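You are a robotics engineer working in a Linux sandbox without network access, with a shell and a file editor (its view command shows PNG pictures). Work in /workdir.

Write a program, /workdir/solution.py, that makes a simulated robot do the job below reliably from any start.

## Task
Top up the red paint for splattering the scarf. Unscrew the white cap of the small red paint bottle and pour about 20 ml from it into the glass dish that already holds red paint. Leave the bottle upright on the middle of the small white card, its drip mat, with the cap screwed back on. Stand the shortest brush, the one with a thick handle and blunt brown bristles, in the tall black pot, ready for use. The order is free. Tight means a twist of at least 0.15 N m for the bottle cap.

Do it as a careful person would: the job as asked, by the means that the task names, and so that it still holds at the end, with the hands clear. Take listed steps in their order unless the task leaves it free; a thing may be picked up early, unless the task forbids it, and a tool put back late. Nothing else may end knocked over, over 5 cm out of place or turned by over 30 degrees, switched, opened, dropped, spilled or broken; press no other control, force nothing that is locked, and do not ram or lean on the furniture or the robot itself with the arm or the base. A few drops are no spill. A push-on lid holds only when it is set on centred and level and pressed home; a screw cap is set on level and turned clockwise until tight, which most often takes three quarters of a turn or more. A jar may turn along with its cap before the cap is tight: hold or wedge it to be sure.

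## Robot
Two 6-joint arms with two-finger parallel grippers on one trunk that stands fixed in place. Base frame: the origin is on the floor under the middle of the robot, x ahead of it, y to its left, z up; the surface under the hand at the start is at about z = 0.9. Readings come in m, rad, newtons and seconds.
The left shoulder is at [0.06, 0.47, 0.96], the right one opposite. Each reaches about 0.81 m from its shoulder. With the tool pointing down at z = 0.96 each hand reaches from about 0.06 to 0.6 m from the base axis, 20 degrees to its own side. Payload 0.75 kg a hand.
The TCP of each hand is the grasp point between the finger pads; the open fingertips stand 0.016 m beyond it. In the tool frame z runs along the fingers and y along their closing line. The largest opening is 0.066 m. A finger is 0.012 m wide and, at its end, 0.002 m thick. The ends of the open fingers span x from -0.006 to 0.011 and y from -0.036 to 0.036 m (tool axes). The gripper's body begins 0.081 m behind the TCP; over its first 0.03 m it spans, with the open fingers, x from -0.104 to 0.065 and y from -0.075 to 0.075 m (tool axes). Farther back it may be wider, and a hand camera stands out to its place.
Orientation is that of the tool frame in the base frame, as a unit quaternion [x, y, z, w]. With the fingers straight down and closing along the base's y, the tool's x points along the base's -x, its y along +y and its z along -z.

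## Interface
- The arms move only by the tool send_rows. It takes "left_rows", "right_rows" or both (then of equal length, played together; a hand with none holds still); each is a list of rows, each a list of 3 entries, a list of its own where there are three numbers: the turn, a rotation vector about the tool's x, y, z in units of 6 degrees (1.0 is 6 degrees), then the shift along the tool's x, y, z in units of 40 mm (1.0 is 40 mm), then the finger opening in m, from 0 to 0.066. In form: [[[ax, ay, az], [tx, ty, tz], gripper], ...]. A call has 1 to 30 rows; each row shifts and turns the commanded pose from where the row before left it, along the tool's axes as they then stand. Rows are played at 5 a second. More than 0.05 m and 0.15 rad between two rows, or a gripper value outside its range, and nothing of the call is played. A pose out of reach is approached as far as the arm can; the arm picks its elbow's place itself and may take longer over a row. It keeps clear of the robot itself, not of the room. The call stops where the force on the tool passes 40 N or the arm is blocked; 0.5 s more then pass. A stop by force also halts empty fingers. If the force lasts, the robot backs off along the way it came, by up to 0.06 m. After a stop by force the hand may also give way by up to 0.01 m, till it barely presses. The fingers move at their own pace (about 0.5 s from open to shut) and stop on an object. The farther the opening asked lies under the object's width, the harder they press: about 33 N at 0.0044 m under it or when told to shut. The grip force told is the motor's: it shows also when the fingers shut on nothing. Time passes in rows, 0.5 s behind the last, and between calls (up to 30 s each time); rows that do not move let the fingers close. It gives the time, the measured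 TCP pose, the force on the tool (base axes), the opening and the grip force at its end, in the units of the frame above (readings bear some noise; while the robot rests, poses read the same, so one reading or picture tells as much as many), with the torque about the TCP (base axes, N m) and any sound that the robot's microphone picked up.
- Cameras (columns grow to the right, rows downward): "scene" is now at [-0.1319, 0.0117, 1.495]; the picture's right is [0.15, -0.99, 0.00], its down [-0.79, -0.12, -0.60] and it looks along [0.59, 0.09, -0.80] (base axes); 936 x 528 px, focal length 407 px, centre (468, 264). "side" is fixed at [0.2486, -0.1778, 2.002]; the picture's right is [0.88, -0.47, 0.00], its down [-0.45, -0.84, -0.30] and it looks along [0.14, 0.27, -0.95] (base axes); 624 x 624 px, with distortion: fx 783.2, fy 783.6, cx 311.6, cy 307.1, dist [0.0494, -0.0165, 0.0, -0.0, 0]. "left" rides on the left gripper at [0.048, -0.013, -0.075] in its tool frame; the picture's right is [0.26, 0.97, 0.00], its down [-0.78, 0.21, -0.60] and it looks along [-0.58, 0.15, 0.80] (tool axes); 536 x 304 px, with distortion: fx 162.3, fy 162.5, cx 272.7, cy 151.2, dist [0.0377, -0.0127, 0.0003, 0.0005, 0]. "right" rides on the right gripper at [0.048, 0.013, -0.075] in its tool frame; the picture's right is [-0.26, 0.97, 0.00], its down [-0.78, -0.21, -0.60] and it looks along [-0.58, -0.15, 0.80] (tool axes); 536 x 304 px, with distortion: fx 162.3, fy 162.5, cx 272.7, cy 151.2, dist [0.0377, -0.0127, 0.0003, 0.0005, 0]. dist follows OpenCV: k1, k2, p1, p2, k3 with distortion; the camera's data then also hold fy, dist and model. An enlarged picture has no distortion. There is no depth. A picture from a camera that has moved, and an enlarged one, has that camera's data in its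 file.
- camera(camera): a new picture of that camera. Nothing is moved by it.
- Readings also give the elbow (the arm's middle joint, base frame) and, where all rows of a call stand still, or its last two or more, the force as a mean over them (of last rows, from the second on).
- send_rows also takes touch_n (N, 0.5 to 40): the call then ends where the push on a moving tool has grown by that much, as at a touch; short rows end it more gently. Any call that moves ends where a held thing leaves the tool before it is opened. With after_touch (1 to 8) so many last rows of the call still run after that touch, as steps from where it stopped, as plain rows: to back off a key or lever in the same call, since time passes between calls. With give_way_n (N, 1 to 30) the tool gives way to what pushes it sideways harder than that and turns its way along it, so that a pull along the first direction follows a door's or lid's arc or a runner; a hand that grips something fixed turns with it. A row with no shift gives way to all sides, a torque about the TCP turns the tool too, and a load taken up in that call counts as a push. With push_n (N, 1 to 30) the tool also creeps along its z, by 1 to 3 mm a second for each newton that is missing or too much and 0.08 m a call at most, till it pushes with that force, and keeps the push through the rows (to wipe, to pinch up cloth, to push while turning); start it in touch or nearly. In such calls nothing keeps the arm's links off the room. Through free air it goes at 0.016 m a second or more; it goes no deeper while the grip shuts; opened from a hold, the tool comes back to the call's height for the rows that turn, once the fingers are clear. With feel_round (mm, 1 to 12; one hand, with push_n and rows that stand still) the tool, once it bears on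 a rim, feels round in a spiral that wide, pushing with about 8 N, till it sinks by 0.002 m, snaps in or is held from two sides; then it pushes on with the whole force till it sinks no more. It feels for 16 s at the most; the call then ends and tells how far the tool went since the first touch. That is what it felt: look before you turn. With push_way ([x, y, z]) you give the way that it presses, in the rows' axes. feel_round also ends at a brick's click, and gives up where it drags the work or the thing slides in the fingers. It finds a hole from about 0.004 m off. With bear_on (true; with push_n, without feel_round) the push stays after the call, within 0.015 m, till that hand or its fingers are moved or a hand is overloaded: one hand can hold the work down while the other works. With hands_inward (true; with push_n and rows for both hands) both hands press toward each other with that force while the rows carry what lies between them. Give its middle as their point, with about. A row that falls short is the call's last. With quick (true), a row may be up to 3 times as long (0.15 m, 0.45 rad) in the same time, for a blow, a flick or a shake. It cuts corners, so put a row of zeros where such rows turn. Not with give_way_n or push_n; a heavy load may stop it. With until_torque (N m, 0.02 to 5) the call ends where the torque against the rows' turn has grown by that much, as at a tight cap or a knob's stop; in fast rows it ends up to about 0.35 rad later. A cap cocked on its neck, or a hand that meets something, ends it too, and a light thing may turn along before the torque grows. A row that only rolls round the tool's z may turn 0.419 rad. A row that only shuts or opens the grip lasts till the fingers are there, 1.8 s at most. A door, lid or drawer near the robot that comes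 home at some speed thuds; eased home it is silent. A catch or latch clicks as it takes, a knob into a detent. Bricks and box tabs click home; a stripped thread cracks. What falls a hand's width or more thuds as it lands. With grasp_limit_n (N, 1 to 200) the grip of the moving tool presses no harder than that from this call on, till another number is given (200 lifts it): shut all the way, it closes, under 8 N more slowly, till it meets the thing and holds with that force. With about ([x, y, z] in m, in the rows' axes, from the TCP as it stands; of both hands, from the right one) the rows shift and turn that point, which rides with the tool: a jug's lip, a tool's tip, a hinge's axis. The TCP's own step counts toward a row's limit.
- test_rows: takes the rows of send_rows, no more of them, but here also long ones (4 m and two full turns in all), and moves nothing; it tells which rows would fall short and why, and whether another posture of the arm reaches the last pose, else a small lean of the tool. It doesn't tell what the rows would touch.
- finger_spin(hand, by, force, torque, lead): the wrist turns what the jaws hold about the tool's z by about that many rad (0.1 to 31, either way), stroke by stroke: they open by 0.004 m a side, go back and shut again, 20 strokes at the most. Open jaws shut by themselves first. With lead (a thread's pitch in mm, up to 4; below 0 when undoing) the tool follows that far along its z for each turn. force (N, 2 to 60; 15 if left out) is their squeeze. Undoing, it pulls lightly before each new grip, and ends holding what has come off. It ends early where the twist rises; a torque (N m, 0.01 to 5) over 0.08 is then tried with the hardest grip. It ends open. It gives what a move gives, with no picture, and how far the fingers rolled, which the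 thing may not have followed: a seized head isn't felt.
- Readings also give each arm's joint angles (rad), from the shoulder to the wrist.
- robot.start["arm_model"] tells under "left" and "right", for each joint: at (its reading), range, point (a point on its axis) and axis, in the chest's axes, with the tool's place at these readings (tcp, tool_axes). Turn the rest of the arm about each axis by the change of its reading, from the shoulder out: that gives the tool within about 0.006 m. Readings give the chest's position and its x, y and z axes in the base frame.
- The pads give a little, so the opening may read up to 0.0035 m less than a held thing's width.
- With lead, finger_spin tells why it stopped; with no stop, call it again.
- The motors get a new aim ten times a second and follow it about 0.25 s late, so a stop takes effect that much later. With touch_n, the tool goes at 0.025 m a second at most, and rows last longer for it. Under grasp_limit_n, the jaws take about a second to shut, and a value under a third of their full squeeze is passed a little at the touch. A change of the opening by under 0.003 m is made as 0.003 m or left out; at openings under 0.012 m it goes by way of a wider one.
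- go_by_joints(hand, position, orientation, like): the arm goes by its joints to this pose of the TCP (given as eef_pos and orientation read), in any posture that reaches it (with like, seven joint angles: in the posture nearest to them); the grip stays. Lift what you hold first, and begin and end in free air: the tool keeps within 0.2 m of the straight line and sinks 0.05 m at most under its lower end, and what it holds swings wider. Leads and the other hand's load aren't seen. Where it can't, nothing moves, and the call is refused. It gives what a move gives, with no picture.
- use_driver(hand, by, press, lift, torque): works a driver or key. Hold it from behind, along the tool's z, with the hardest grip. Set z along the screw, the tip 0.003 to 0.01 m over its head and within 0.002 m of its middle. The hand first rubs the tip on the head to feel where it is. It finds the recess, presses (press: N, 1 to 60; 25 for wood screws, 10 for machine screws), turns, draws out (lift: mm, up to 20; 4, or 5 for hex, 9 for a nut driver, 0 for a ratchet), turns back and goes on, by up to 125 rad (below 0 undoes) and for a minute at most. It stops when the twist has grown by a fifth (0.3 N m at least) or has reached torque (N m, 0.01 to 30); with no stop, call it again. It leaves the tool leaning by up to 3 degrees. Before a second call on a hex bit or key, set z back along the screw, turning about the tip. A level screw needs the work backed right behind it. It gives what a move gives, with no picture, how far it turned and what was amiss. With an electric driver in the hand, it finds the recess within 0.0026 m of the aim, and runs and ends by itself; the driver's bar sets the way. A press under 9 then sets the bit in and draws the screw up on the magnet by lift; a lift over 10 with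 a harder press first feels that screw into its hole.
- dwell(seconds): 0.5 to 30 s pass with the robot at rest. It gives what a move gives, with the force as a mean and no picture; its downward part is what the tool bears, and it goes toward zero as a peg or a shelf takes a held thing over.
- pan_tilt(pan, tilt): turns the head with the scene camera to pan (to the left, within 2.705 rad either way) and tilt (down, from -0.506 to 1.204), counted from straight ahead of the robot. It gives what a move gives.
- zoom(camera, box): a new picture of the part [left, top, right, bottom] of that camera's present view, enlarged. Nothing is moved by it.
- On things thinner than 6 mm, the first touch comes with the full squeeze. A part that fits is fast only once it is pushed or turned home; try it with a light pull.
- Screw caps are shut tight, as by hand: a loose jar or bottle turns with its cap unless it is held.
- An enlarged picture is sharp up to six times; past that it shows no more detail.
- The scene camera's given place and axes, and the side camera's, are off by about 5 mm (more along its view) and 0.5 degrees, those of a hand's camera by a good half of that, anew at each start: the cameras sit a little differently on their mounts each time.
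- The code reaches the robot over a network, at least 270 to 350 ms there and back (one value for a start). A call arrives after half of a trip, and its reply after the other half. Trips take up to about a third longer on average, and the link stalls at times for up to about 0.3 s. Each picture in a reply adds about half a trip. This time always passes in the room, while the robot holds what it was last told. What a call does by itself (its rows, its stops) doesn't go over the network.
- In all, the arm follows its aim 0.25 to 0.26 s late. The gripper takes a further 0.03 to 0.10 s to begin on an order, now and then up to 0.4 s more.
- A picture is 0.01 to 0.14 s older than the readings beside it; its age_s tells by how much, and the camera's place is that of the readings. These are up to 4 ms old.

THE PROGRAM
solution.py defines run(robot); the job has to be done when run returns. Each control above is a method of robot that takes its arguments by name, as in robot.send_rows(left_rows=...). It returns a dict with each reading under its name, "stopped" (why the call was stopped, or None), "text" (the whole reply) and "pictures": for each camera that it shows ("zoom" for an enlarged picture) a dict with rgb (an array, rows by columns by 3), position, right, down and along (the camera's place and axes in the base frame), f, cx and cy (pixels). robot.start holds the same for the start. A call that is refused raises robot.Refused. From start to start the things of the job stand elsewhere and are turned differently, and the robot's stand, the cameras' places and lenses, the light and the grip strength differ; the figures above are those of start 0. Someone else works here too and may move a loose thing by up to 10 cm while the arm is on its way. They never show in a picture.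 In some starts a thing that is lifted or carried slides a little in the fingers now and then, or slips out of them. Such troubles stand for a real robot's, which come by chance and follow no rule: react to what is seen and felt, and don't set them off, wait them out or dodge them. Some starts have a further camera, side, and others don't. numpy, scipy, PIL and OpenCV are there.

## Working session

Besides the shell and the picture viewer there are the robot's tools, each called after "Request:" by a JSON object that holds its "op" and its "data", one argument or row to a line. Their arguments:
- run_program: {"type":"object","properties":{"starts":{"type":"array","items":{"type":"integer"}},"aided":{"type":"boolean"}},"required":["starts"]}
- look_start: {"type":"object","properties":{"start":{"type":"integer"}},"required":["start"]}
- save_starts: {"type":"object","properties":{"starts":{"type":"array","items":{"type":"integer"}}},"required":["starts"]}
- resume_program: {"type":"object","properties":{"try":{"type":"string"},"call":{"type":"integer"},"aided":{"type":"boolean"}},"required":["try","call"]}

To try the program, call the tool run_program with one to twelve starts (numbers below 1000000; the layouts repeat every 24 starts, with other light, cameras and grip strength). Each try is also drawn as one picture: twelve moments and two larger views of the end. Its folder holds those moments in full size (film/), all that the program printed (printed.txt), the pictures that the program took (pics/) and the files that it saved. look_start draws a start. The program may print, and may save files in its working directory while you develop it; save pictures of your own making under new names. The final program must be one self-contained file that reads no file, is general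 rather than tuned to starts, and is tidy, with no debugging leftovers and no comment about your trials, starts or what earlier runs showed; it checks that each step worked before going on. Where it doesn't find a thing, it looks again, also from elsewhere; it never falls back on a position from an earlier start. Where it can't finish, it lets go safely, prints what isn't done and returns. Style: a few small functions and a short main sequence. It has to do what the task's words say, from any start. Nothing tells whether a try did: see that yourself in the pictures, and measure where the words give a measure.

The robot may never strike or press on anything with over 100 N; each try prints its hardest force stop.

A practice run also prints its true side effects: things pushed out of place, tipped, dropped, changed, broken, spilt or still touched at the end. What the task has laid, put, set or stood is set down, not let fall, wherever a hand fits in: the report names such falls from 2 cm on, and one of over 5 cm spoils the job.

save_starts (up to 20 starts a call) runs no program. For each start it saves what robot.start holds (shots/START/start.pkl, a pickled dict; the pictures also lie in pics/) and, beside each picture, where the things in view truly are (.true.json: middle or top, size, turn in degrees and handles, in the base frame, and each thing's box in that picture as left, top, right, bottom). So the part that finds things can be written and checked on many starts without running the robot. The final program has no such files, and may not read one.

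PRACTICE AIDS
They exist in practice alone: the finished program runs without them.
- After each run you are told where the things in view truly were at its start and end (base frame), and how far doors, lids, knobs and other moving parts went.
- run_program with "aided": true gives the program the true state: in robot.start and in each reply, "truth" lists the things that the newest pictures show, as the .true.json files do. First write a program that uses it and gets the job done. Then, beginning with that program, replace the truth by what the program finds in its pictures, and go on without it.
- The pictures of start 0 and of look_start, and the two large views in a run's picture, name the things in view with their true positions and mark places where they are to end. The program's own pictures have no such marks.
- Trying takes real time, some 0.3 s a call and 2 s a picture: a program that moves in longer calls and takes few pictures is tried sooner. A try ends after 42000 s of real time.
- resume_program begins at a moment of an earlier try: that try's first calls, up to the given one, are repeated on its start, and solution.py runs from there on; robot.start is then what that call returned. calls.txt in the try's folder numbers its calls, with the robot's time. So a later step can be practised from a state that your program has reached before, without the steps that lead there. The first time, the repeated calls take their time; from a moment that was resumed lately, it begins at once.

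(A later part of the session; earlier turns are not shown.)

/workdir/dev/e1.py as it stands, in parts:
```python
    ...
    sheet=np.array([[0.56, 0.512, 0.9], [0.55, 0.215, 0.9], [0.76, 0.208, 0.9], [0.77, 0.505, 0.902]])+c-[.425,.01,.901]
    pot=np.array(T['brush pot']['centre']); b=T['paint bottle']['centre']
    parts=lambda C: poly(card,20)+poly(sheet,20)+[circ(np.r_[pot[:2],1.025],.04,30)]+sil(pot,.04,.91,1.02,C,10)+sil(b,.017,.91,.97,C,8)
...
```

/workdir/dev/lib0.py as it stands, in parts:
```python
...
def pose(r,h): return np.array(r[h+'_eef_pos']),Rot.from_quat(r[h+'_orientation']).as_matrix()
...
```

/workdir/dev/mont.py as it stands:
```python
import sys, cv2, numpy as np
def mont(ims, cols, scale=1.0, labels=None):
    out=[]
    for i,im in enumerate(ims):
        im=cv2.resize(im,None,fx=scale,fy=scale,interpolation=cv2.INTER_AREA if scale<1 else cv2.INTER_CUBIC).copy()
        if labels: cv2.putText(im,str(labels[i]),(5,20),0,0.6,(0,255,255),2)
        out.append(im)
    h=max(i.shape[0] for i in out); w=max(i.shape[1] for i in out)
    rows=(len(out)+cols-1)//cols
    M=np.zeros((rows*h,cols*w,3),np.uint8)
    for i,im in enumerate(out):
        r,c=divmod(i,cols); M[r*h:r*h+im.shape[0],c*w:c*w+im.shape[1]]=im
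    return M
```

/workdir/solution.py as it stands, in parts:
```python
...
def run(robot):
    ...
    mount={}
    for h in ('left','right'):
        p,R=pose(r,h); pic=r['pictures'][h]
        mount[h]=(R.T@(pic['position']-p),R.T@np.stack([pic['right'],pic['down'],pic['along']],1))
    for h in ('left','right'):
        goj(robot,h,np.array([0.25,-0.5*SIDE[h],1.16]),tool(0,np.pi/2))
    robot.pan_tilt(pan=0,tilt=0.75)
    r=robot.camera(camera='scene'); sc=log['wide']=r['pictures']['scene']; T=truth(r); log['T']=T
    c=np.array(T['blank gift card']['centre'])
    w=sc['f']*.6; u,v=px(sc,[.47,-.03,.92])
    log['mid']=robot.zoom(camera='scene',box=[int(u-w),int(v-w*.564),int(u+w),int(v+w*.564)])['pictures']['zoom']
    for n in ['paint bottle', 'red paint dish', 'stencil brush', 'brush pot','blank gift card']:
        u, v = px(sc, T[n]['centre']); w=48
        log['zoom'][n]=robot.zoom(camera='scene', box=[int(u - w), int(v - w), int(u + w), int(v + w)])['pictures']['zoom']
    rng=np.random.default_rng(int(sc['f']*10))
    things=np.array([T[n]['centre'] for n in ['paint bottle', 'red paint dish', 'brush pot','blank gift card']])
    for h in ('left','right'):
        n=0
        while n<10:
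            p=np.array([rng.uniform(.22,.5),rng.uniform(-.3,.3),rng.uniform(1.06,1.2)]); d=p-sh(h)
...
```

View /workdir/dev/m.png

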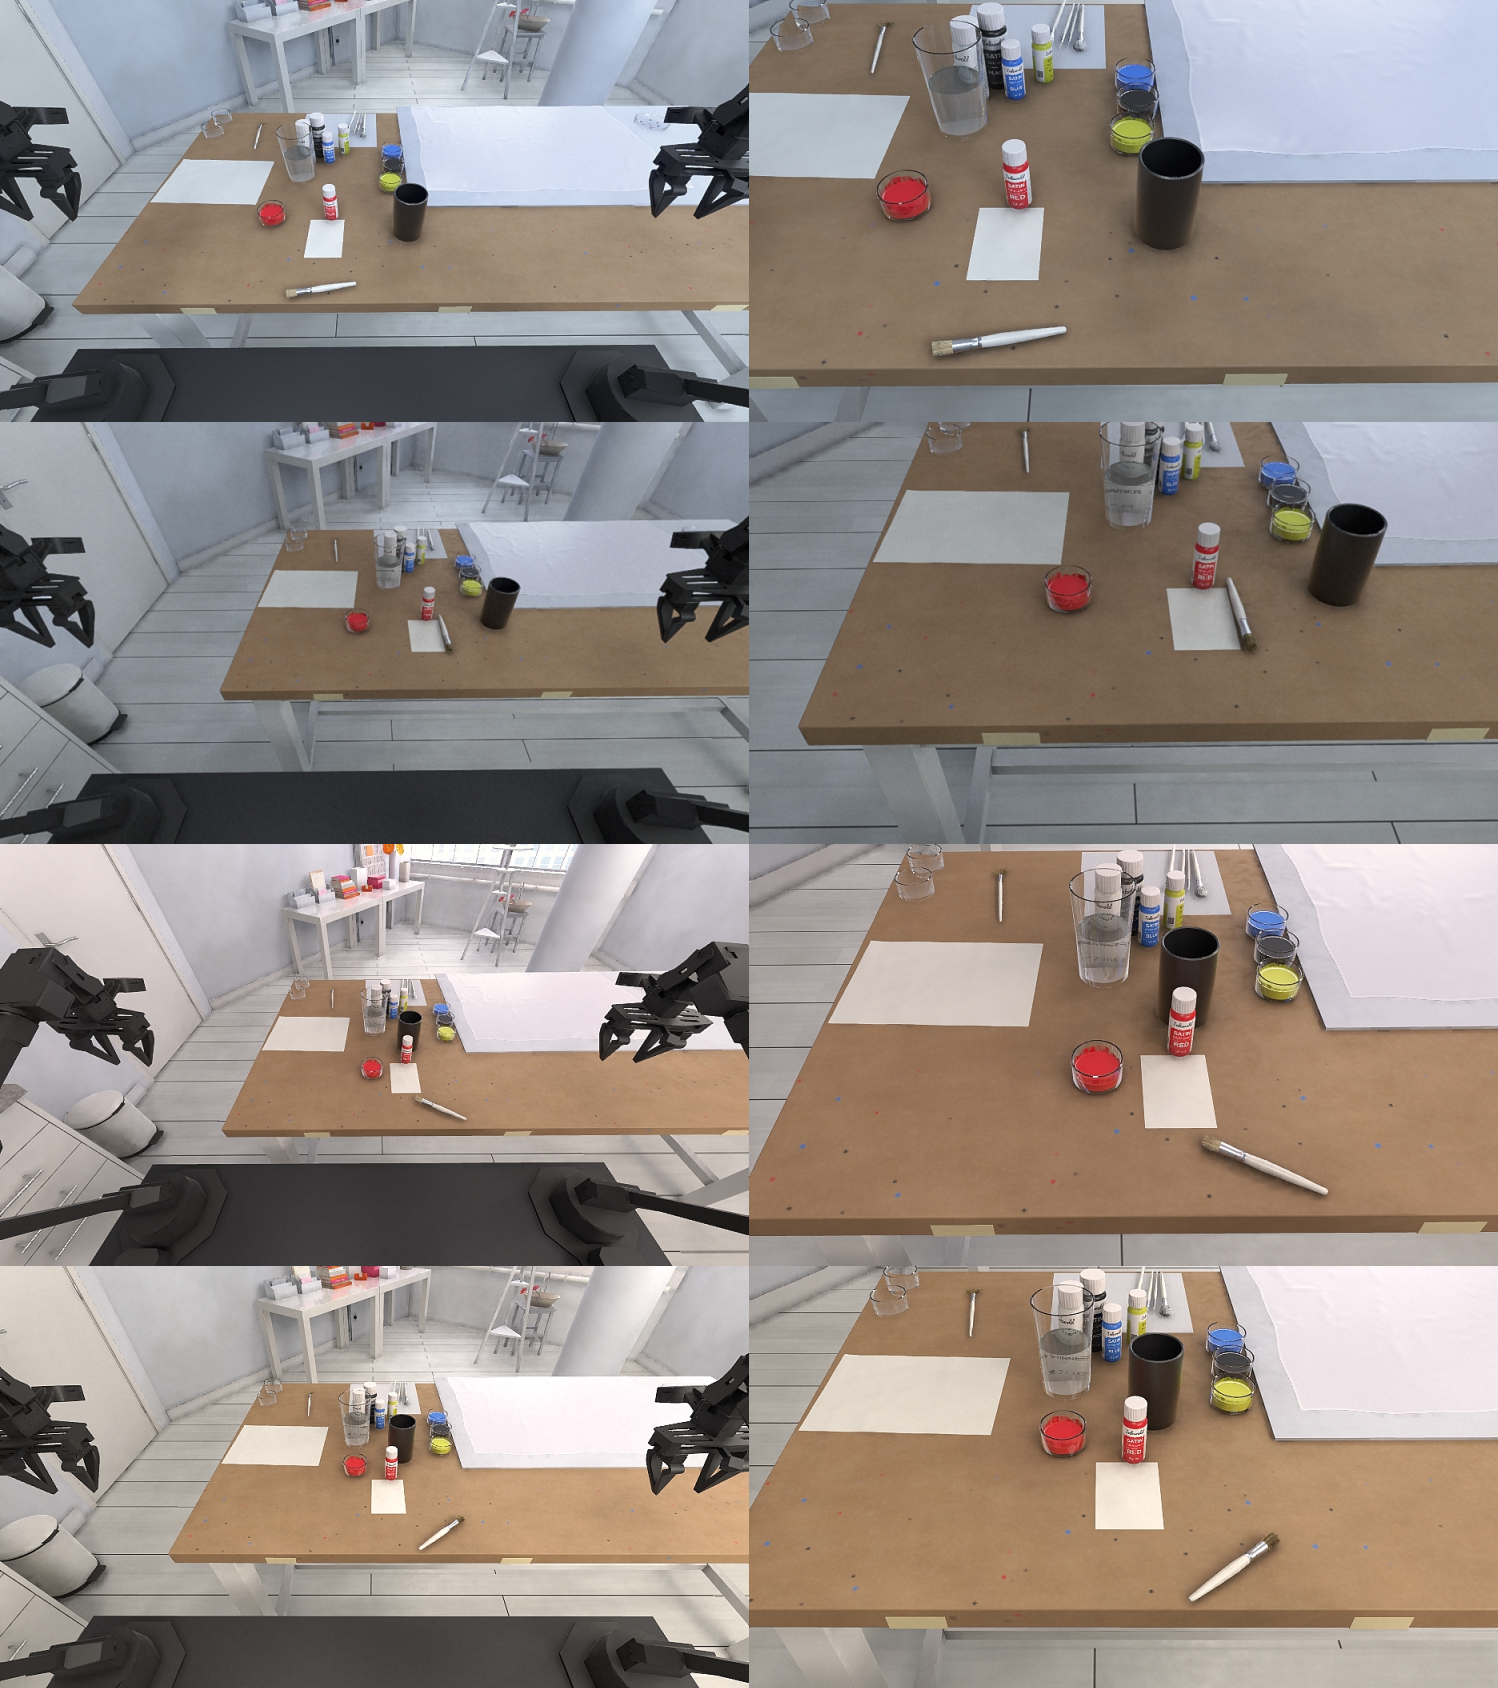

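```bash
mkdir -p /workdir/src; cd /workdir; cat > src/a_geometry.py <<'E'
import cv2
import numpy as np
from scipy.spatial import ConvexHull
from scipy.spatial.transform import Rotation

# ---------------------------------------------------------------- geometry

MM = 0.001
DEG = np.pi / 180
TABLE = 0.9
UP = np.array([0.0, 0.0, 1.0])


def unit(v):
    return v / np.linalg.norm(v, axis=-1, keepdims=True)


def shift(x=0.0, y=0.0, z=0.0):
    T = np.eye(4)
    T[:3, 3] = x, y, z
    return T


def turn(axis, angle):
    """Rotation about the x (0), y (1) or z (2) axis as a 4 x 4 pose."""
    T, i, j = np.eye(4), (axis + 1) % 3, (axis + 2) % 3
    T[i, i] = T[j, j] = np.cos(angle)
    T[j, i] = np.sin(angle)
    T[i, j] = -T[j, i]
    return T


def motion(v):
    """Pose from a shift and a rotation vector."""
    T = shift(*v[:3])
    T[:3, :3] = cv2.Rodrigues(np.asarray(v[3:6], float))[0]
    return T


def twist(T):
    """Shift and rotation vector of a pose."""
    return np.r_[T[:3, 3], Rotation.from_matrix(T[:3, :3]).as_rotvec()]


def inv(T):
    out = np.eye(4)
    out[:3, :3] = T[:3, :3].T
    out[:3, 3] = -T[:3, 3] @ T[:3, :3]
    return out


def apply(T, points):
    return points @ T[:3, :3].T + T[:3, 3]


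def angle_between(a, b):
    return np.arccos(np.clip(unit(a) @ unit(b), -1, 1))


def between(A, B, step, turn_step):
    """Poses on the straight way from A (left out) to B."""
    v = twist(inv(A) @ B)
    n = int(max(1, np.ceil(np.linalg.norm(v[:3]) / step), np.ceil(np.linalg.norm(v[3:]) / turn_step)))
    return [A @ motion(v * (i + 1) / n) for i in range(n)]


# ---------------------------------------------------------------- kinematics

SIGN = {"left": -1, "right": 1}
UPPER_ARM, FOREARM, HAND, ELBOW_OFFSET = 0.3059, 0.3, 0.1998, 0.1966
JOINT_LOW = np.array([-3.054, -1.815, 0.035, -3.054, -1.833, -3.054])
JOINT_HIGH = np.array([3.054, 1.222, 3.106, 3.054, 2.199, 3.054])
LINK_TO_TOOL = turn(1, np.pi / 2)


def shoulder(hand):
    return np.array([0.06, -0.47 * SIGN[hand], 0.96])


def tool_pose(point, heading, pitch, roll=0.0):
    """TCP at the point, the fingers pointing along the heading and down by the pitch."""
    return shift(*point) @ turn(2, heading) @ turn(1, pitch) @ turn(0, roll) @ LINK_TO_TOOL


def bearing(hand, point):
    d = point[:2] - shoulder(hand)[:2]
    return np.arctan2(d[1], d[0])


def links(hand, q):
    """Elbow and wrist points and the tool's pose for six joint angles."""
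    s = SIGN[hand]
    base = shift(*shoulder(hand)) @ turn(2, s * q[0])
    elbow = base @ turn(1, q[1] + ELBOW_OFFSET) @ shift(z=UPPER_ARM)
    wrist = elbow @ turn(1, q[2] - ELBOW_OFFSET - np.pi / 2) @ shift(FOREARM)
    tool = wrist @ turn(0, s * q[3]) @ turn(1, q[4]) @ turn(0, s * q[5]) @ shift(HAND) @ LINK_TO_TOOL
    return elbow[:3, 3], wrist[:3, 3], tool


def postures(hand, T):
    """The joint angles, elbow up, that put the tool at T."""
    w = T[:3, 3] - HAND * T[:3, 2] - shoulder(hand)
    d = np.linalg.norm(w)
    if not 0.1 < d < UPPER_ARM + FOREARM:
        return []
    yaw, lean = np.arctan2(w[1], w[0]), np.arctan2(np.hypot(w[0], w[1]), w[2])
    upper = lean - np.arccos((UPPER_ARM**2 + d * d - FOREARM**2) / (2 * UPPER_ARM * d)) - ELBOW_OFFSET
    fore = lean + np.arccos((FOREARM**2 + d * d - UPPER_ARM**2) / (2 * FOREARM * d))
    W = (turn(2, yaw) @ turn(1, fore - np.pi / 2)).T @ T @ LINK_TO_TOOL.T
    s, bend = SIGN[hand], np.arccos(np.clip(W[0, 0], -1, 1))
    found = [np.array([s * yaw, upper, fore - upper, s * np.arctan2(f * W[1, 0], -f * W[2, 0]), f * bend,
                       s * np.arctan2(f * W[0, 1], f * W[0, 2])]) for f in (1, -1)]
    return [q for q in found if (q > JOINT_LOW).all() and (q < JOINT_HIGH).all()]


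E
cat > src/b_vision.py <<'E'
# ---------------------------------------------------------------- pictures

class View:
    """A picture without distortion, with the pose that its camera was read to have."""

    def __init__(self, picture):
        rgb, self.f = picture["rgb"], picture["f"]
        self.centre = np.array([picture["cx"], picture["cy"]]) - 0.5
        if "dist" in picture:
            lens = np.array([[self.f, 0, self.centre[0]], [0, picture["fy"], self.centre[1]], [0, 0, 1]])
            self.f, self.centre = 2 * self.f, 2 * self.centre
            ideal = np.array([[self.f, 0, self.centre[0]], [0, self.f, self.centre[1]], [0, 0, 1]])
            size = 2 * rgb.shape[1], 2 * rgb.shape[0]
            maps = cv2.initUndistortRectifyMap(lens, picture["dist"], None, ideal, size, cv2.CV_32FC1)
            rgb = cv2.remap(rgb, *maps, cv2.INTER_CUBIC, borderMode=cv2.BORDER_REPLICATE)
        self.rgb = rgb
        self.size = np.array(rgb.shape[1::-1])
        self.lab = cv2.GaussianBlur(cv2.cvtColor(rgb, cv2.COLOR_RGB2LAB).astype(np.float32), (0, 0), 1.1)
        u, _, v = np.linalg.svd(np.stack([picture["right"], picture["down"], picture["along"]], 1))
        self.read = shift(*picture["position"])
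        self.read[:3, :3] = u @ v
        self.pose = self.read
        self.blockers = []

    def pixels(self, points):
        """Where points given in the camera's frame show."""
        return self.centre + self.f * points[..., :2] / np.maximum(points[..., 2:], 1e-3)

    def project(self, points):
        return self.pixels(apply(inv(self.pose), points))

    def inside(self, pixels, border=4):
        return ((pixels > border) & (pixels < self.size - 1 - border)).all(-1)

    def hidden(self, points):
        """Which points, given in the camera's frame, lie behind one of the convex blockers."""
        out = np.zeros(len(points), bool)
        for planes in self.blockers:
            slope = points @ planes[:, :3].T
            cut = -planes[:, 3] / np.where(abs(slope) < 1e-9, 1e-9, slope)
            enter = np.where(slope < 0, cut, 0).max(1)
            leave = np.where(slope >= 0, cut, 1).min(1)
            out |= enter < np.minimum(leave, 1)
        return out


def sample(image, pixels):
    """The image's values at an array of pixels of any shape."""
    flat = pixels.reshape(-1, 2).astype(np.float32)
    padded = np.resize(flat, (-(-len(flat) // 1024), 1024, 2))
    values = cv2.remap(image, padded, None, cv2.INTER_LINEAR, borderMode=cv2.BORDER_REPLICATE)
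    return values.reshape(-1, *image.shape[2:])[:len(flat)].reshape(*pixels.shape[:-1], *image.shape[2:])


# ---------------------------------------------------------------- outlines and their fit to edges

def segment(a, b, gap):
    """Points along an edge, each with the edge's direction."""
    a, b = np.array(a, float), np.array(b, float)
    t = np.linspace(0.05, 0.95, max(3, int(np.linalg.norm(b - a) / gap)))[:, None]
    return np.hstack([a + (b - a) * t, np.tile(unit(b - a), (len(t), 1))])


def polygon(corners, gap):
    edges = np.vstack([segment(a, b, gap) for a, b in zip(corners, np.roll(corners, 1, 0))])
    return lambda eye: edges


def revolved(walls, rings, gap):
    """Outline of a body of revolution about z, in mm.

    A wall is (r0, z0, r1, z1). A ring is (r, z, face): its near half always shows, and its far half
    from above where face is 1 or from below where it is -1.
    """
    def outline(eye):
        eye, parts = eye / MM, []
        towards, distance = np.arctan2(eye[1], eye[0]), max(np.hypot(eye[0], eye[1]), 1e-6)
        for r0, z0, r1, z1 in walls:
            grazing = (r0 + (r1 - r0) / (z1 - z0) * (eye[2] - z0)) / distance
            if abs(grazing) < 0.95:
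                for a in towards + np.arccos(grazing) * np.array([1, -1]):
                    c, s = np.cos(a), np.sin(a)
                    parts.append(segment([r0 * c, r0 * s, z0], [r1 * c, r1 * s, z1], gap))
        for r, z, face in rings:
            a = np.arange(0, 2 * np.pi, gap / r)
            a = a[(distance * np.cos(a - towards) > r) | (face * (eye[2] - z) > 0)]
            parts.append(np.stack([r * np.cos(a), r * np.sin(a), z + 0 * a, -np.sin(a), np.cos(a), 0 * a], 1))
        return np.vstack(parts) * [MM, MM, MM, 1, 1, 1]
    return outline


def expected_edges(view, outline, T):
    """The visible outline of a thing at T in the camera's frame: its points, their pixels and normals."""
    edges = outline(inv(T)[:3, 3])
    points = apply(T, edges[:, :3])
    pixels = view.pixels(points)
    along = view.pixels(points + 1e-4 * edges[:, 3:] @ T[:3, :3].T) - pixels + 1e-12
    keep = (points[:, 2] > 0.02) & view.inside(pixels) & ~view.hidden(points)
    return edges[keep, :3], pixels[keep], unit(along[keep])[:, ::-1] * [1, -1]


def contrast(view, pixels, normals):
    return np.linalg.norm(sample(view.lab, pixels + normals) - sample(view.lab, pixels - normals), axis=-1) / 2


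def best_overlay(view, pixels, normals, reach, roll):
    """The pixels shifted by up to reach and turned by up to roll so that they lie on the most edges."""
    gradient = np.dstack([cv2.Sobel(view.lab, -1, 1, 0), cv2.Sobel(view.lab, -1, 0, 1)]) / 8
    steps = np.arange(-int(reach / 2), int(reach / 2) + 1) * 2
    moves = np.stack(np.meshgrid(steps, steps), -1).reshape(-1, 1, 2)
    few = slice(None, None, 1 + len(pixels) // 120)
    middle, best = pixels.mean(0), (-1, pixels)
    turns = int(roll * np.linalg.norm(pixels - middle, axis=1).max() / 4)
    for angle in np.linspace(-roll, roll, 2 * turns + 1) if turns else [0]:
        turned = (pixels - middle) @ turn(2, angle)[:2, :2].T + middle
        at = np.clip(np.round(turned[few] + moves).astype(int), 0, view.size - 1)
        g = gradient[at[..., 1], at[..., 0]]
        across = np.linalg.norm(g[..., :3] * normals[few, :1] + g[..., 3:] * normals[few, 1:], axis=-1)
        score = (across / (across + 4)).mean(1)
        if score.max() > best[0]:
            best = score.max(), turned + moves[score.argmax()]
    return best[1]


def nearest_edges(view, pixels, normals, reach):
    """The marked edge near each pixel along its normal, and whether there is one."""
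    steps = np.arange(-reach - 1, reach + 1.01, 0.5)
    line = sample(view.lab, pixels[:, None] + steps[:, None] * normals[:, None])
    g, steps = np.linalg.norm(line[:, 2:] - line[:, :-2], axis=-1), steps[2:-2]
    a, b, c = g[:, :-2], g[:, 1:-1], g[:, 2:]
    merit = ((b >= a) & (b >= c) & (b > 1.5)) * np.sqrt(b) * np.exp(-(steps / reach) ** 2)
    pick = np.arange(len(g)), merit.argmax(1)
    a, b, c = a[pick], b[pick], c[pick]
    offset = steps[pick[1]] + np.clip(0.25 * (a - c) / np.minimum(a - 2 * b + c, -1e-6), -0.25, 0.25)
    return pixels + offset[:, None] * normals, merit[pick] > 0


def solve(matches, x, spread, noise):
    """Robust least squares: a match is (view, place, points, pixels, normals), x has a prior around zero."""
    def misses(x):
        return np.concatenate([((view.pixels(apply(place(x), points)) - pixels) * normals).sum(1)
                               for view, place, points, pixels, normals in matches])
    r = misses(x)
    J = np.stack([(misses(x + 1e-3 * s) - r) / 1e-3 for s in np.diag(spread)], 1) / noise
    r, z, dz = r / noise, x / spread, np.zeros(len(x))
    for _ in range(8):
        weighted = J.T / (1 + (r + J @ dz) ** 2) / 4
        dz = -np.linalg.solve(weighted @ J + np.eye(len(x)), weighted @ r + z)
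    return x + dz * spread


def overlay_matches(sightings, x, reach, roll=0.0):
    """Matches that pull the sightings of one view, as a whole, to where they fit the picture best."""
    view = sightings[0][0]
    found = [expected_edges(view, outline, place(x)) for _, outline, place in sightings]
    pixels, normals = (np.vstack([f[k] for f in found]) for k in (1, 2))
    if len(pixels) < 10:
        return []
    moved = np.split(best_overlay(view, pixels, normals, reach, roll), np.cumsum([len(f[0]) for f in found]))
    return [(view, s[2], f[0], m, f[2]) for s, f, m in zip(sightings, found, moved)]


def refine(sightings, x, spread, reaches=(10, 6, 4, 2.5, 2)):
    """Fit x so that each (view, outline, place(x)) lies on the picture's edges."""
    for reach in reaches:
        matches = []
        for view, outline, place in sightings:
            points, pixels, normals = expected_edges(view, outline, place(x))
            if len(points):
                edges, ok = nearest_edges(view, pixels, normals, reach)
                matches.append((view, place, points[ok], edges[ok], normals[ok]))
        if matches:
            x = solve(matches, x, spread, reach / 4)
    return x


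def support(sightings, x):
    """The share of the expected outline that lies on edges."""
    hits = [np.zeros(20, bool)[:0]]
    for view, outline, place in sightings:
        _, pixels, normals = expected_edges(view, outline, place(x))
        if len(pixels):
            edges, ok = nearest_edges(view, pixels, normals, 3)
            hits.append(ok & (np.linalg.norm(edges - pixels, axis=1) < 1.5))
    hits = np.concatenate(hits)
    return hits.sum() / max(len(hits), 30)


E
cat > dev/core.py <<'E'
import glob as _g
for _f in sorted(_g.glob('/workdir/src/*.py')):
    exec(compile(open(_f).read(), _f, 'exec'))
import pickle
np.set_printoptions(precision=4, suppress=True, linewidth=170)
def draw(view, items, color=(0,255,0), base=None):
    v=view.rgb[...,::-1].copy() if base is None else base
    for outline,T in items:
        for a in expected_edges(view,outline,T)[1]: cv2.circle(v,tuple(np.round(a*8).astype(int)),8,color,-1,cv2.LINE_AA,3)
    return v
E
cat > dev/e3.py <<'E'
from core import *
from mont import mont
import sys
CARD=polygon([[a*.0635,b*.04445,.0007] for a,b in[(1,1),(1,-1),(-1,-1),(-1,1)]],.005)
POT=revolved([(40,5,40,122)],[(40,124,1),(36,125,1)],5)
BOT=revolved([(17,5,17,65),(15,78,15,97)],[(15,77.5,0)],2.5)
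vs=[]
for s in (1,5,11):
    L=pickle.load(open(f'runs/007_start{s}/log.pkl','rb')); T=L['T']
    P={n:shift(*T[n]['centre'][:2],.9)@turn(2,T[n]['yaw']*DEG) for n in L['zoom']}
    V={n:View(p) for n,p in L['zoom'].items()}
    mk=lambda n:(lambda x:inv(V[n].read@motion(x))@P[n])
    S=[(V[n],o,mk(n)) for n,o in(('blank gift card',CARD),('brush pot',POT),('paint bottle',BOT))]
    sp=np.r_[[.007]*3,[.01]*3]; x=np.zeros(6)
    x=solve(sum([overlay_matches([s],x,90) for s in S],[]),x,sp,2)
    x=refine(S,x,sp); print(x[:3]*1e3,x[3:]/DEG,[support([s],x) for s in S])
    for n in ('paint bottle','red paint dish','brush pot','stencil brush'):
        v=V[n]; v.pose=v.read@motion(x); c=P[n][:3,3]; d=unit(c-v.pose[:3,3]); side=unit(np.cross(d,UP))
        if n=='stencil brush':
            a=np.arange(-.085,.085,.00025); b=np.arange(-.02,.02,.00025); A,B=np.meshgrid(a,b); W=c+[0,0,.0075]+A[...,None]*P[n][:3,0]+B[...,None]*P[n][:3,1]
            im=sample(v.rgb,v.project(W))[...,::-1].copy()
            for z in range(-80,81,10): i=int((z+85)*4); cv2.line(im,(i,0),(i,30),(0,255,0),1); cv2.putText(im,str(z),(i,45),0,.4,(0,255,255),1)
            for z in range(-10,11,5): i=int((z+20)*4); cv2.line(im,(0,i),(20,i),(0,255,0),1)
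        else:
            k=.00025 if n!='brush pot' else .0004
            a=np.arange(-170,170)*k; b=(480-np.arange(600))*k; A,B=np.meshgrid(a,b); W=c+A[...,None]*side+B[...,None]*UP
            im=sample(v.rgb,v.project(W))[...,::-1].copy()
            for z in range(-20,130,10): i=int(480-z*MM/k); cv2.line(im,(0,i),(40,i),(0,255,0),1); cv2.line(im,(165,i),(175,i),(0,255,0),1); cv2.putText(im,str(z),(0,i-2),0,.4,(0,255,255),1)
            for z in range(-40,41,10): i=int(170+z*MM/k); cv2.line(im,(i,570),(i,600),(0,255,0),1)
        vs.append(im)
top=np.hstack([vs[i] for i in (0,4,1,5,2)]); bot=np.hstack([vs[3],vs[7]]); bot=np.pad(bot,((0,0),(0,top.shape[1]-bot.shape[1]),(0,0)))
cv2.imwrite('dev/m.png',np.vstack([top,bot]))
E
python3 dev/e3.py
```

```text
[ 2.6629 -0.0937 -5.1139] [0.135  0.4214 0.482 ] [np.float64(1.0), np.float64(0.9370629370629371), np.float64(0.9625)]
[ 3.5508  6.8639 -4.657 ] [-0.0684  0.031   0.1018] [np.float64(1.0), np.float64(0.7832167832167832), np.float64(0.925)]
[-0.2283  6.4959  4.926 ] [-0.5264 -0.2832 -0.0349] [np.float64(1.0), np.float64(0.6503496503496503), np.float64(0.9259259259259259)]
```

View /workdir/dev/m.png

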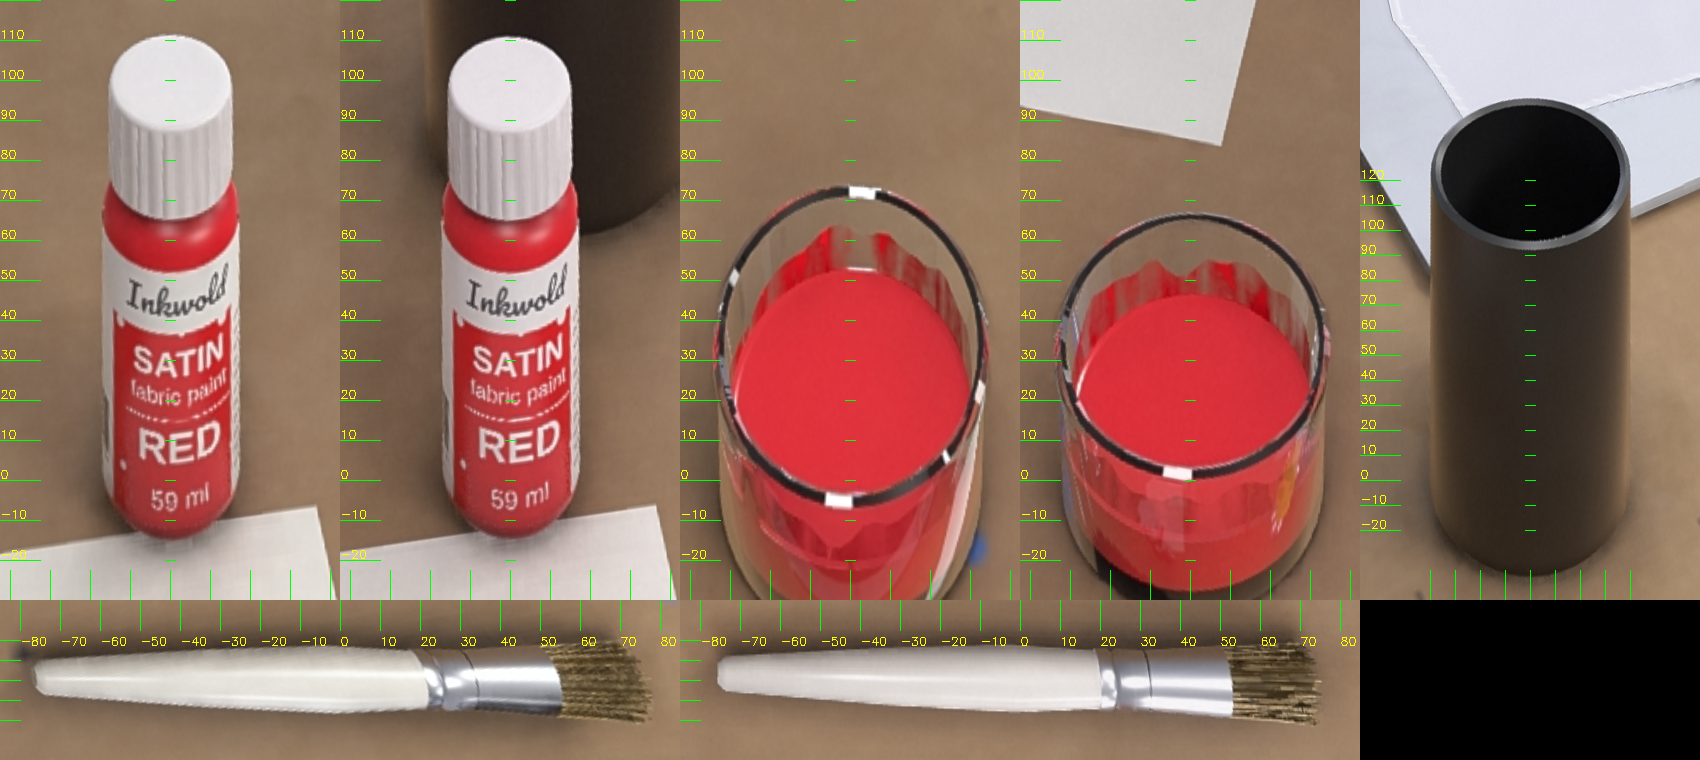

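```bash
cd /workdir; cat > dev/e4.py <<'E'
from core import *
from mont import mont
import sys
CARD=polygon([[a*.0635,b*.04445,.0007] for a,b in[(1,1),(1,-1),(-1,-1),(-1,1)]],.005)
POT=revolved([(40,15,40,122)],[(40,124,1)],6)
BOT=revolved([(17,5,17,65),(15,78,15,97)],[(15,77.5,0),(14.5,99,1),(17,66,0)],4)
DISH=revolved([],[(34.3,35.5,1)],6)
def finger(g,s,m=0):
    P=[[x,s*(g/2*1e3+y),z] for xs,ys,z in (((1-m,10+m),(-m,2+m),16+m),((-23-m,29+m),(4-m,28+m),-42),((-29-m,29+m),(5-m,30+m),-58),((-22-m,22+m),(6-m,30+m),-76)) for x in xs for y in ys]
    return np.array(P)*MM
def rpose(r,h):
    T=shift(*r[h+'_eef_pos']); T[:3,:3]=Rotation.from_quat(r[h+'_orientation']).as_matrix(); return T
if __name__=='__main__':
  vs=[]; out={}
  for s in (0,1,4,5,9,10,11,14,17,19,21,22):
    L=pickle.load(open(f'runs/007_start{s}/log.pkl','rb')); T=L['T']; out[s]=[]
    P={n:shift(*T[n]['centre'][:2],.9)@turn(2,T[n]['yaw']*DEG) for n in L['zoom']}
    for l in L['hand']:
        h=l['h']; v=View(l['pic']); tool=rpose(l['r'],h); mount=inv(tool)@v.read
        v.blockers=[ConvexHull(apply(inv(mount),finger(.066,k,2))).equations for k in(1,-1)]
        mk=lambda n:(lambda x:inv(v.read@motion(x))@P[n])
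        S=[(v,o,mk(n)) for n,o in(('blank gift card',CARD),('brush pot',POT),('paint bottle',BOT),('red paint dish',DISH))]
        sp=np.r_[[.008]*3,[.04]*3]; x=np.zeros(6)
        x=solve(overlay_matches(S,x,44,6*DEG),x,sp*[.3,.3,.3,1,1,1],2)
        x=refine(S,x,sp); sup=[round(float(support([k],x)),2) for k in S]
        out[s].append(dict(h=h,q=np.delete(l['r'][h+'_joint angles'],2),read=v.read,true=v.read@motion(x),mount=mount,sup=sup))
        if s in(1,21) and len(vs)<40:
            im=draw(v,[(o,pl(x)) for _,o,pl in S]); 
            G=np.stack(np.meshgrid(np.arange(0,1072,8),np.arange(0,608,8)),-1).reshape(-1,2); ray=np.c_[(G-v.centre)/v.f,np.ones(len(G))]*.3
            for a in G[v.hidden(ray)]: cv2.circle(im,tuple(a),1,(0,0,255),-1)
            vs.append(im)
    print(s,[min(o['sup']) for o in out[s]])
  pickle.dump(out,open('dev/camfit.pkl','wb'))
  cv2.imwrite('dev/m.png',mont([vs[i] for i in (0,1,2,10,11,12,20,21,31)],3,.55))
E
time python3 dev/e4.py
```

```text
0 [0.0, 0.4, 0.53, 0.2, 0.63, 0.0, 0.17, 0.17, 0.17, 0.17, 0.0, 0.15, 0.13, 0.0, 0.07, 0.06, 0.13, 0.0, 0.06, 0.0]
1 [0.0, 0.17, 0.7, 0.0, 0.0, 0.62, 0.0, 0.0, 0.0, 0.03, 0.0, 0.0, 0.5, 0.0, 0.28, 0.1, 0.37, 0.0, 0.37, 0.79]
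4 [0.56, 0.61, 0.0, 0.58, 0.58, 0.0, 0.74, 0.5, 0.38, 0.45, 0.11, 0.65, 0.13, 0.61, 0.0, 0.64, 0.24, 0.67, 0.23, 0.0]
5 [0.0, 0.61, 0.54, 0.5, 0.0, 0.0, 0.37, 0.0, 0.58, 0.17, 0.61, 0.0, 0.57, 0.45, 0.61, 0.0, 0.72, 0.56, 0.56, 0.27]
9 [0.0, 0.0, 0.9, 0.0, 0.0, 0.27, 0.0, 0.73, 0.0, 0.83, 0.0, 0.65, 0.1, 0.0, 0.0, 0.0, 0.0, 0.13, 0.2, 0.81]
10 [0.74, 0.0, 0.53, 0.3, 0.5, 0.0, 0.13, 0.0, 0.47, 0.47, 0.45, 0.0, 0.0, 0.62, 0.42, 0.0, 0.53, 0.61, 0.5, 0.3]
11 [0.3, 0.0, 0.2, 0.37, 0.0, 0.55, 0.0, 0.77, 0.0, 0.17, 0.0, 0.5, 0.0, 0.23, 0.0, 0.62, 0.0, 0.63, 0.23, 0.23]
14 [0.32, 0.0, 0.61, 0.1, 0.68, 0.0, 0.25, 0.58, 0.6, 0.3, 0.66, 0.57, 0.68, 0.48, 0.4, 0.61, 0.27, 0.0, 0.66, 0.64]
17 [0.47, 0.53, 0.45, 0.63, 0.0, 0.72, 0.03, 0.42, 0.45, 0.7, 0.55, 0.5, 0.31, 0.42, 0.39, 0.48, 0.17, 0.42, 0.0, 0.0]
19 [0.0, 0.0, 0.63, 0.0, 0.8, 0.23, 0.0, 0.69, 0.37, 0.68, 0.53, 0.51, 0.0, 0.43, 0.0, 0.5, 0.27, 0.0, 0.57, 0.62]
21 [0.54, 0.0, 0.64, 0.37, 0.1, 0.43, 0.76, 0.75, 0.63, 0.0, 0.1, 0.2, 0.41, 0.0, 0.52, 0.28, 0.0, 0.03, 0.0, 0.47]
22 [0.0, 0.55, 0.54, 0.58, 0.27, 0.53, 0.68, 0.0, 0.2, 0.58, 0.78, 0.3, 0.3, 0.0, 0.67, 0.68, 0.5, 0.33, 0.0, 0.56]
real	0m55.652s
user	1m0.682s
sys	0m1.015s
```

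View /workdir/dev/m.png

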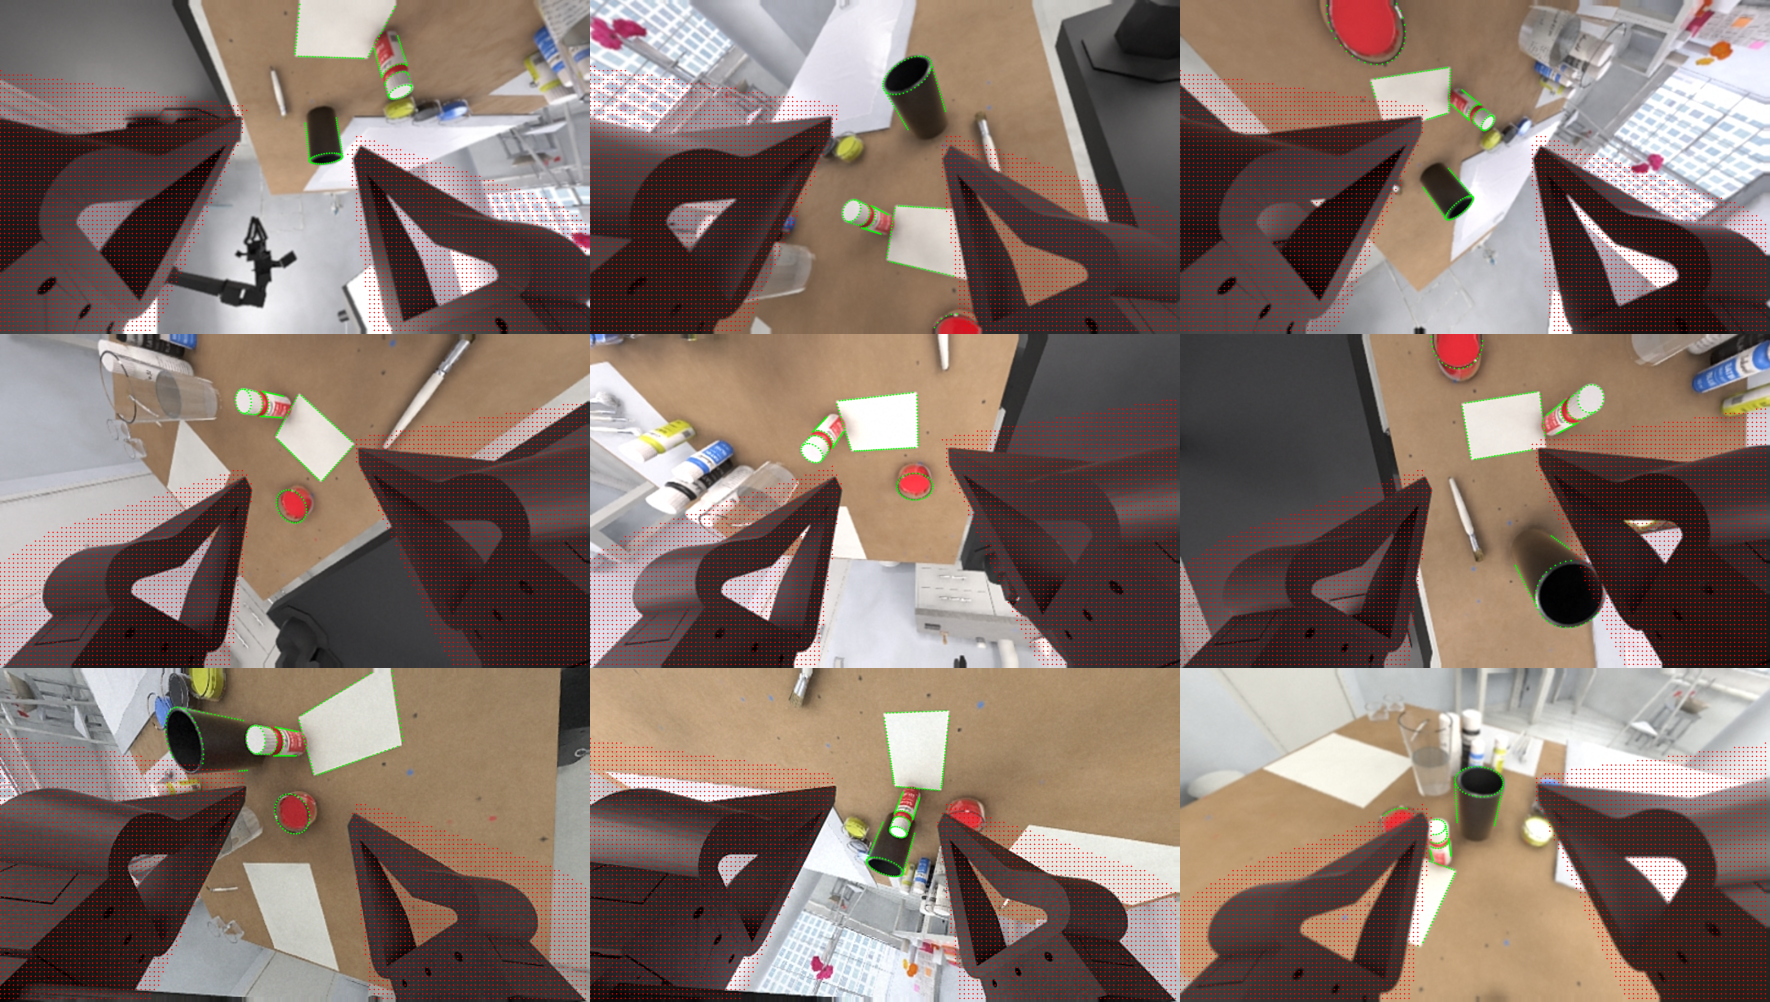

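```bash
cd /workdir; cat > dev/e5.py <<'E'
from e4 import *
from scipy.optimize import least_squares
out=pickle.load(open('dev/camfit.pkl','rb'))
# per-feature (r,z) regression, using the scene zooms (camera fitted on the truth) and good hand views
feats={'pot wall lo':('brush pot',[(39,15,39,50)],[]),'pot wall hi':('brush pot',[(40,90,40,120)],[]),'pot rim':('brush pot',[],[(40,124,1)]),'pot in':('brush pot',[],[(36,125,1)]),
'body':('paint bottle',[(17,5,17,65)],[]),'capw':('paint bottle',[(15,79,15,96)],[]),'capb':('paint bottle',[],[(15,77.5,0)]),'capt':('paint bottle',[],[(14.5,99,1)]),'label':('paint bottle',[],[(17,66,0)]),'foot':('paint bottle',[],[(16,1,0)]),
'dish out':('red paint dish',[],[(34.3,35.5,1)]),'dish in':('red paint dish',[],[(32,36,1)])}
A={(k,c):[] for k in feats for c in ('scene','hand')}
for s in (1,4,5,9,10,11,14,17,19,21,22):
    L=pickle.load(open(f'runs/007_start{s}/log.pkl','rb')); T=L['T']
    P={n:shift(*T[n]['centre'][:2],.9)@turn(2,T[n]['yaw']*DEG) for n in L['zoom']}
    P['paint bottle']=shift(*T['paint bottle']['centre'][:2],.948)@turn(1,.013)@shift(z=-.0473)
    V={n:View(p) for n,p in L['zoom'].items()}
    mk=lambda n:(lambda x:inv(V[n].read@motion(x))@P[n])
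    S=[(V[n],o,mk(n)) for n,o in(('blank gift card',CARD),('brush pot',POT),('paint bottle',BOT),('red paint dish',DISH))]
    sp=np.r_[[.007]*3,[.01]*3]; x=np.zeros(6)
    x=solve(sum([overlay_matches([k],x,90) for k in S],[]),x,sp,2); x=refine(S,x,sp)
    views=[('scene',n,V[n],V[n].read@motion(x)) for n in V]
    for l,o in zip(L['hand'],out[s]):
        if sorted(o['sup'])[1]>.6:
            v=View(l['pic']); v.blockers=[ConvexHull(apply(inv(o['mount']),finger(.066,k,2))).equations for k in(1,-1)]
            views+=[('hand',n,v,o['true']) for n in V]
    for c,n,v,C in views:
        for k,(nn,w,r) in feats.items():
            if nn!=n: continue
            Tc=inv(C)@P[n]
            try: pts,pix,nor=expected_edges(v,revolved(w,r,2),Tc)
            except ValueError: continue
            if not len(pts): continue
            e,ok=nearest_edges(v,pix,nor,3.5); rad=unit(pts*[1,1,0])
            jr=((v.pixels(apply(Tc,pts+rad*MM))-pix)*nor).sum(1); jz=((v.pixels(apply(Tc,pts+UP*MM))-pix)*nor).sum(1)
            A[k,c].append(np.c_[jr,jz,((e-pix)*nor).sum(1)][ok])
for (k,c),a in A.items():
    a=np.vstack(a); r=least_squares(lambda d:np.r_[a[:,:2]@d-a[:,2],d],np.zeros(2),loss='cauchy',f_scale=.7)
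    print(k,c,feats[k][1:],'dr,dz',r.x.round(2),'mad px',np.median(abs(r.fun)).round(2),len(a))
E
time python3 dev/e5.py
```

```text
pot wall lo scene ([(39, 15, 39, 50)], []) dr,dz [-0.64  0.  ] mad px 0.62 363
pot wall lo hand ([(39, 15, 39, 50)], []) dr,dz [-1.05 -0.  ] mad px 1.1 4090
pot wall hi scene ([(40, 90, 40, 120)], []) dr,dz [-0.21  0.  ] mad px 0.38 330
pot wall hi hand ([(40, 90, 40, 120)], []) dr,dz [-0.47 -0.  ] mad px 0.74 3537
pot rim scene ([], [(40, 124, 1)]) dr,dz [-0.14  0.31] mad px 0.39 1366
pot rim hand ([], [(40, 124, 1)]) dr,dz [-0.02 -0.12] mad px 0.5 14162
pot in scene ([], [(36, 125, 1)]) dr,dz [-0.24 -0.61] mad px 0.36 1254
pot in hand ([], [(36, 125, 1)]) dr,dz [-0.28  0.51] mad px 0.71 13013
body scene ([(17, 5, 17, 65)], []) dr,dz [0.13 0.  ] mad px 0.21 660
body hand ([(17, 5, 17, 65)], []) dr,dz [0.35 0.  ] mad px 0.51 9970
capw scene ([(15, 79, 15, 96)], []) dr,dz [0.5 0. ] mad px 0.38 176
capw hand ([(15, 79, 15, 96)], []) dr,dz [ 0.49 -0.  ] mad px 0.39 2546
capb scene ([], [(15, 77.5, 0)]) dr,dz [ 0.31 -0.43] mad px 0.18 257
capb hand ([], [(15, 77.5, 0)]) dr,dz [ 0.37 -0.93] mad px 0.32 3674
capt scene ([], [(14.5, 99, 1)]) dr,dz [ 0.52 -0.76] mad px 0.35 485
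capt hand ([], [(14.5, 99, 1)]) dr,dz [ 0.67 -1.07] mad px 0.4 6866
label scene ([], [(17, 66, 0)]) dr,dz [-0.05 -0.33] mad px 0.26 290
label hand ([], [(17, 66, 0)]) dr,dz [-0.4 -0.5] mad px 0.36 4203
foot scene ([], [(16, 1, 0)]) dr,dz [ 0.12 -0.13] mad px 0.4 270
foot hand ([], [(16, 1, 0)]) dr,dz [0.27 0.29] mad px 0.58 4044
dish out scene ([], [(34.3, 35.5, 1)]) dr,dz [-0.26  0.2 ] mad px 0.55 1176
dish out hand ([], [(34.3, 35.5, 1)]) dr,dz [ 0.06 -0.04] mad px 0.72 12574
dish in scene ([], [(32, 36, 1)]) dr,dz [-0.11 -0.19] mad px 0.59 1104
dish in hand ([], [(32, 36, 1)]) dr,dz [-0.4  -0.18] mad px 1.02 11800
real	0m6.838s
user	0m8.161s
sys	0m0.609s
```

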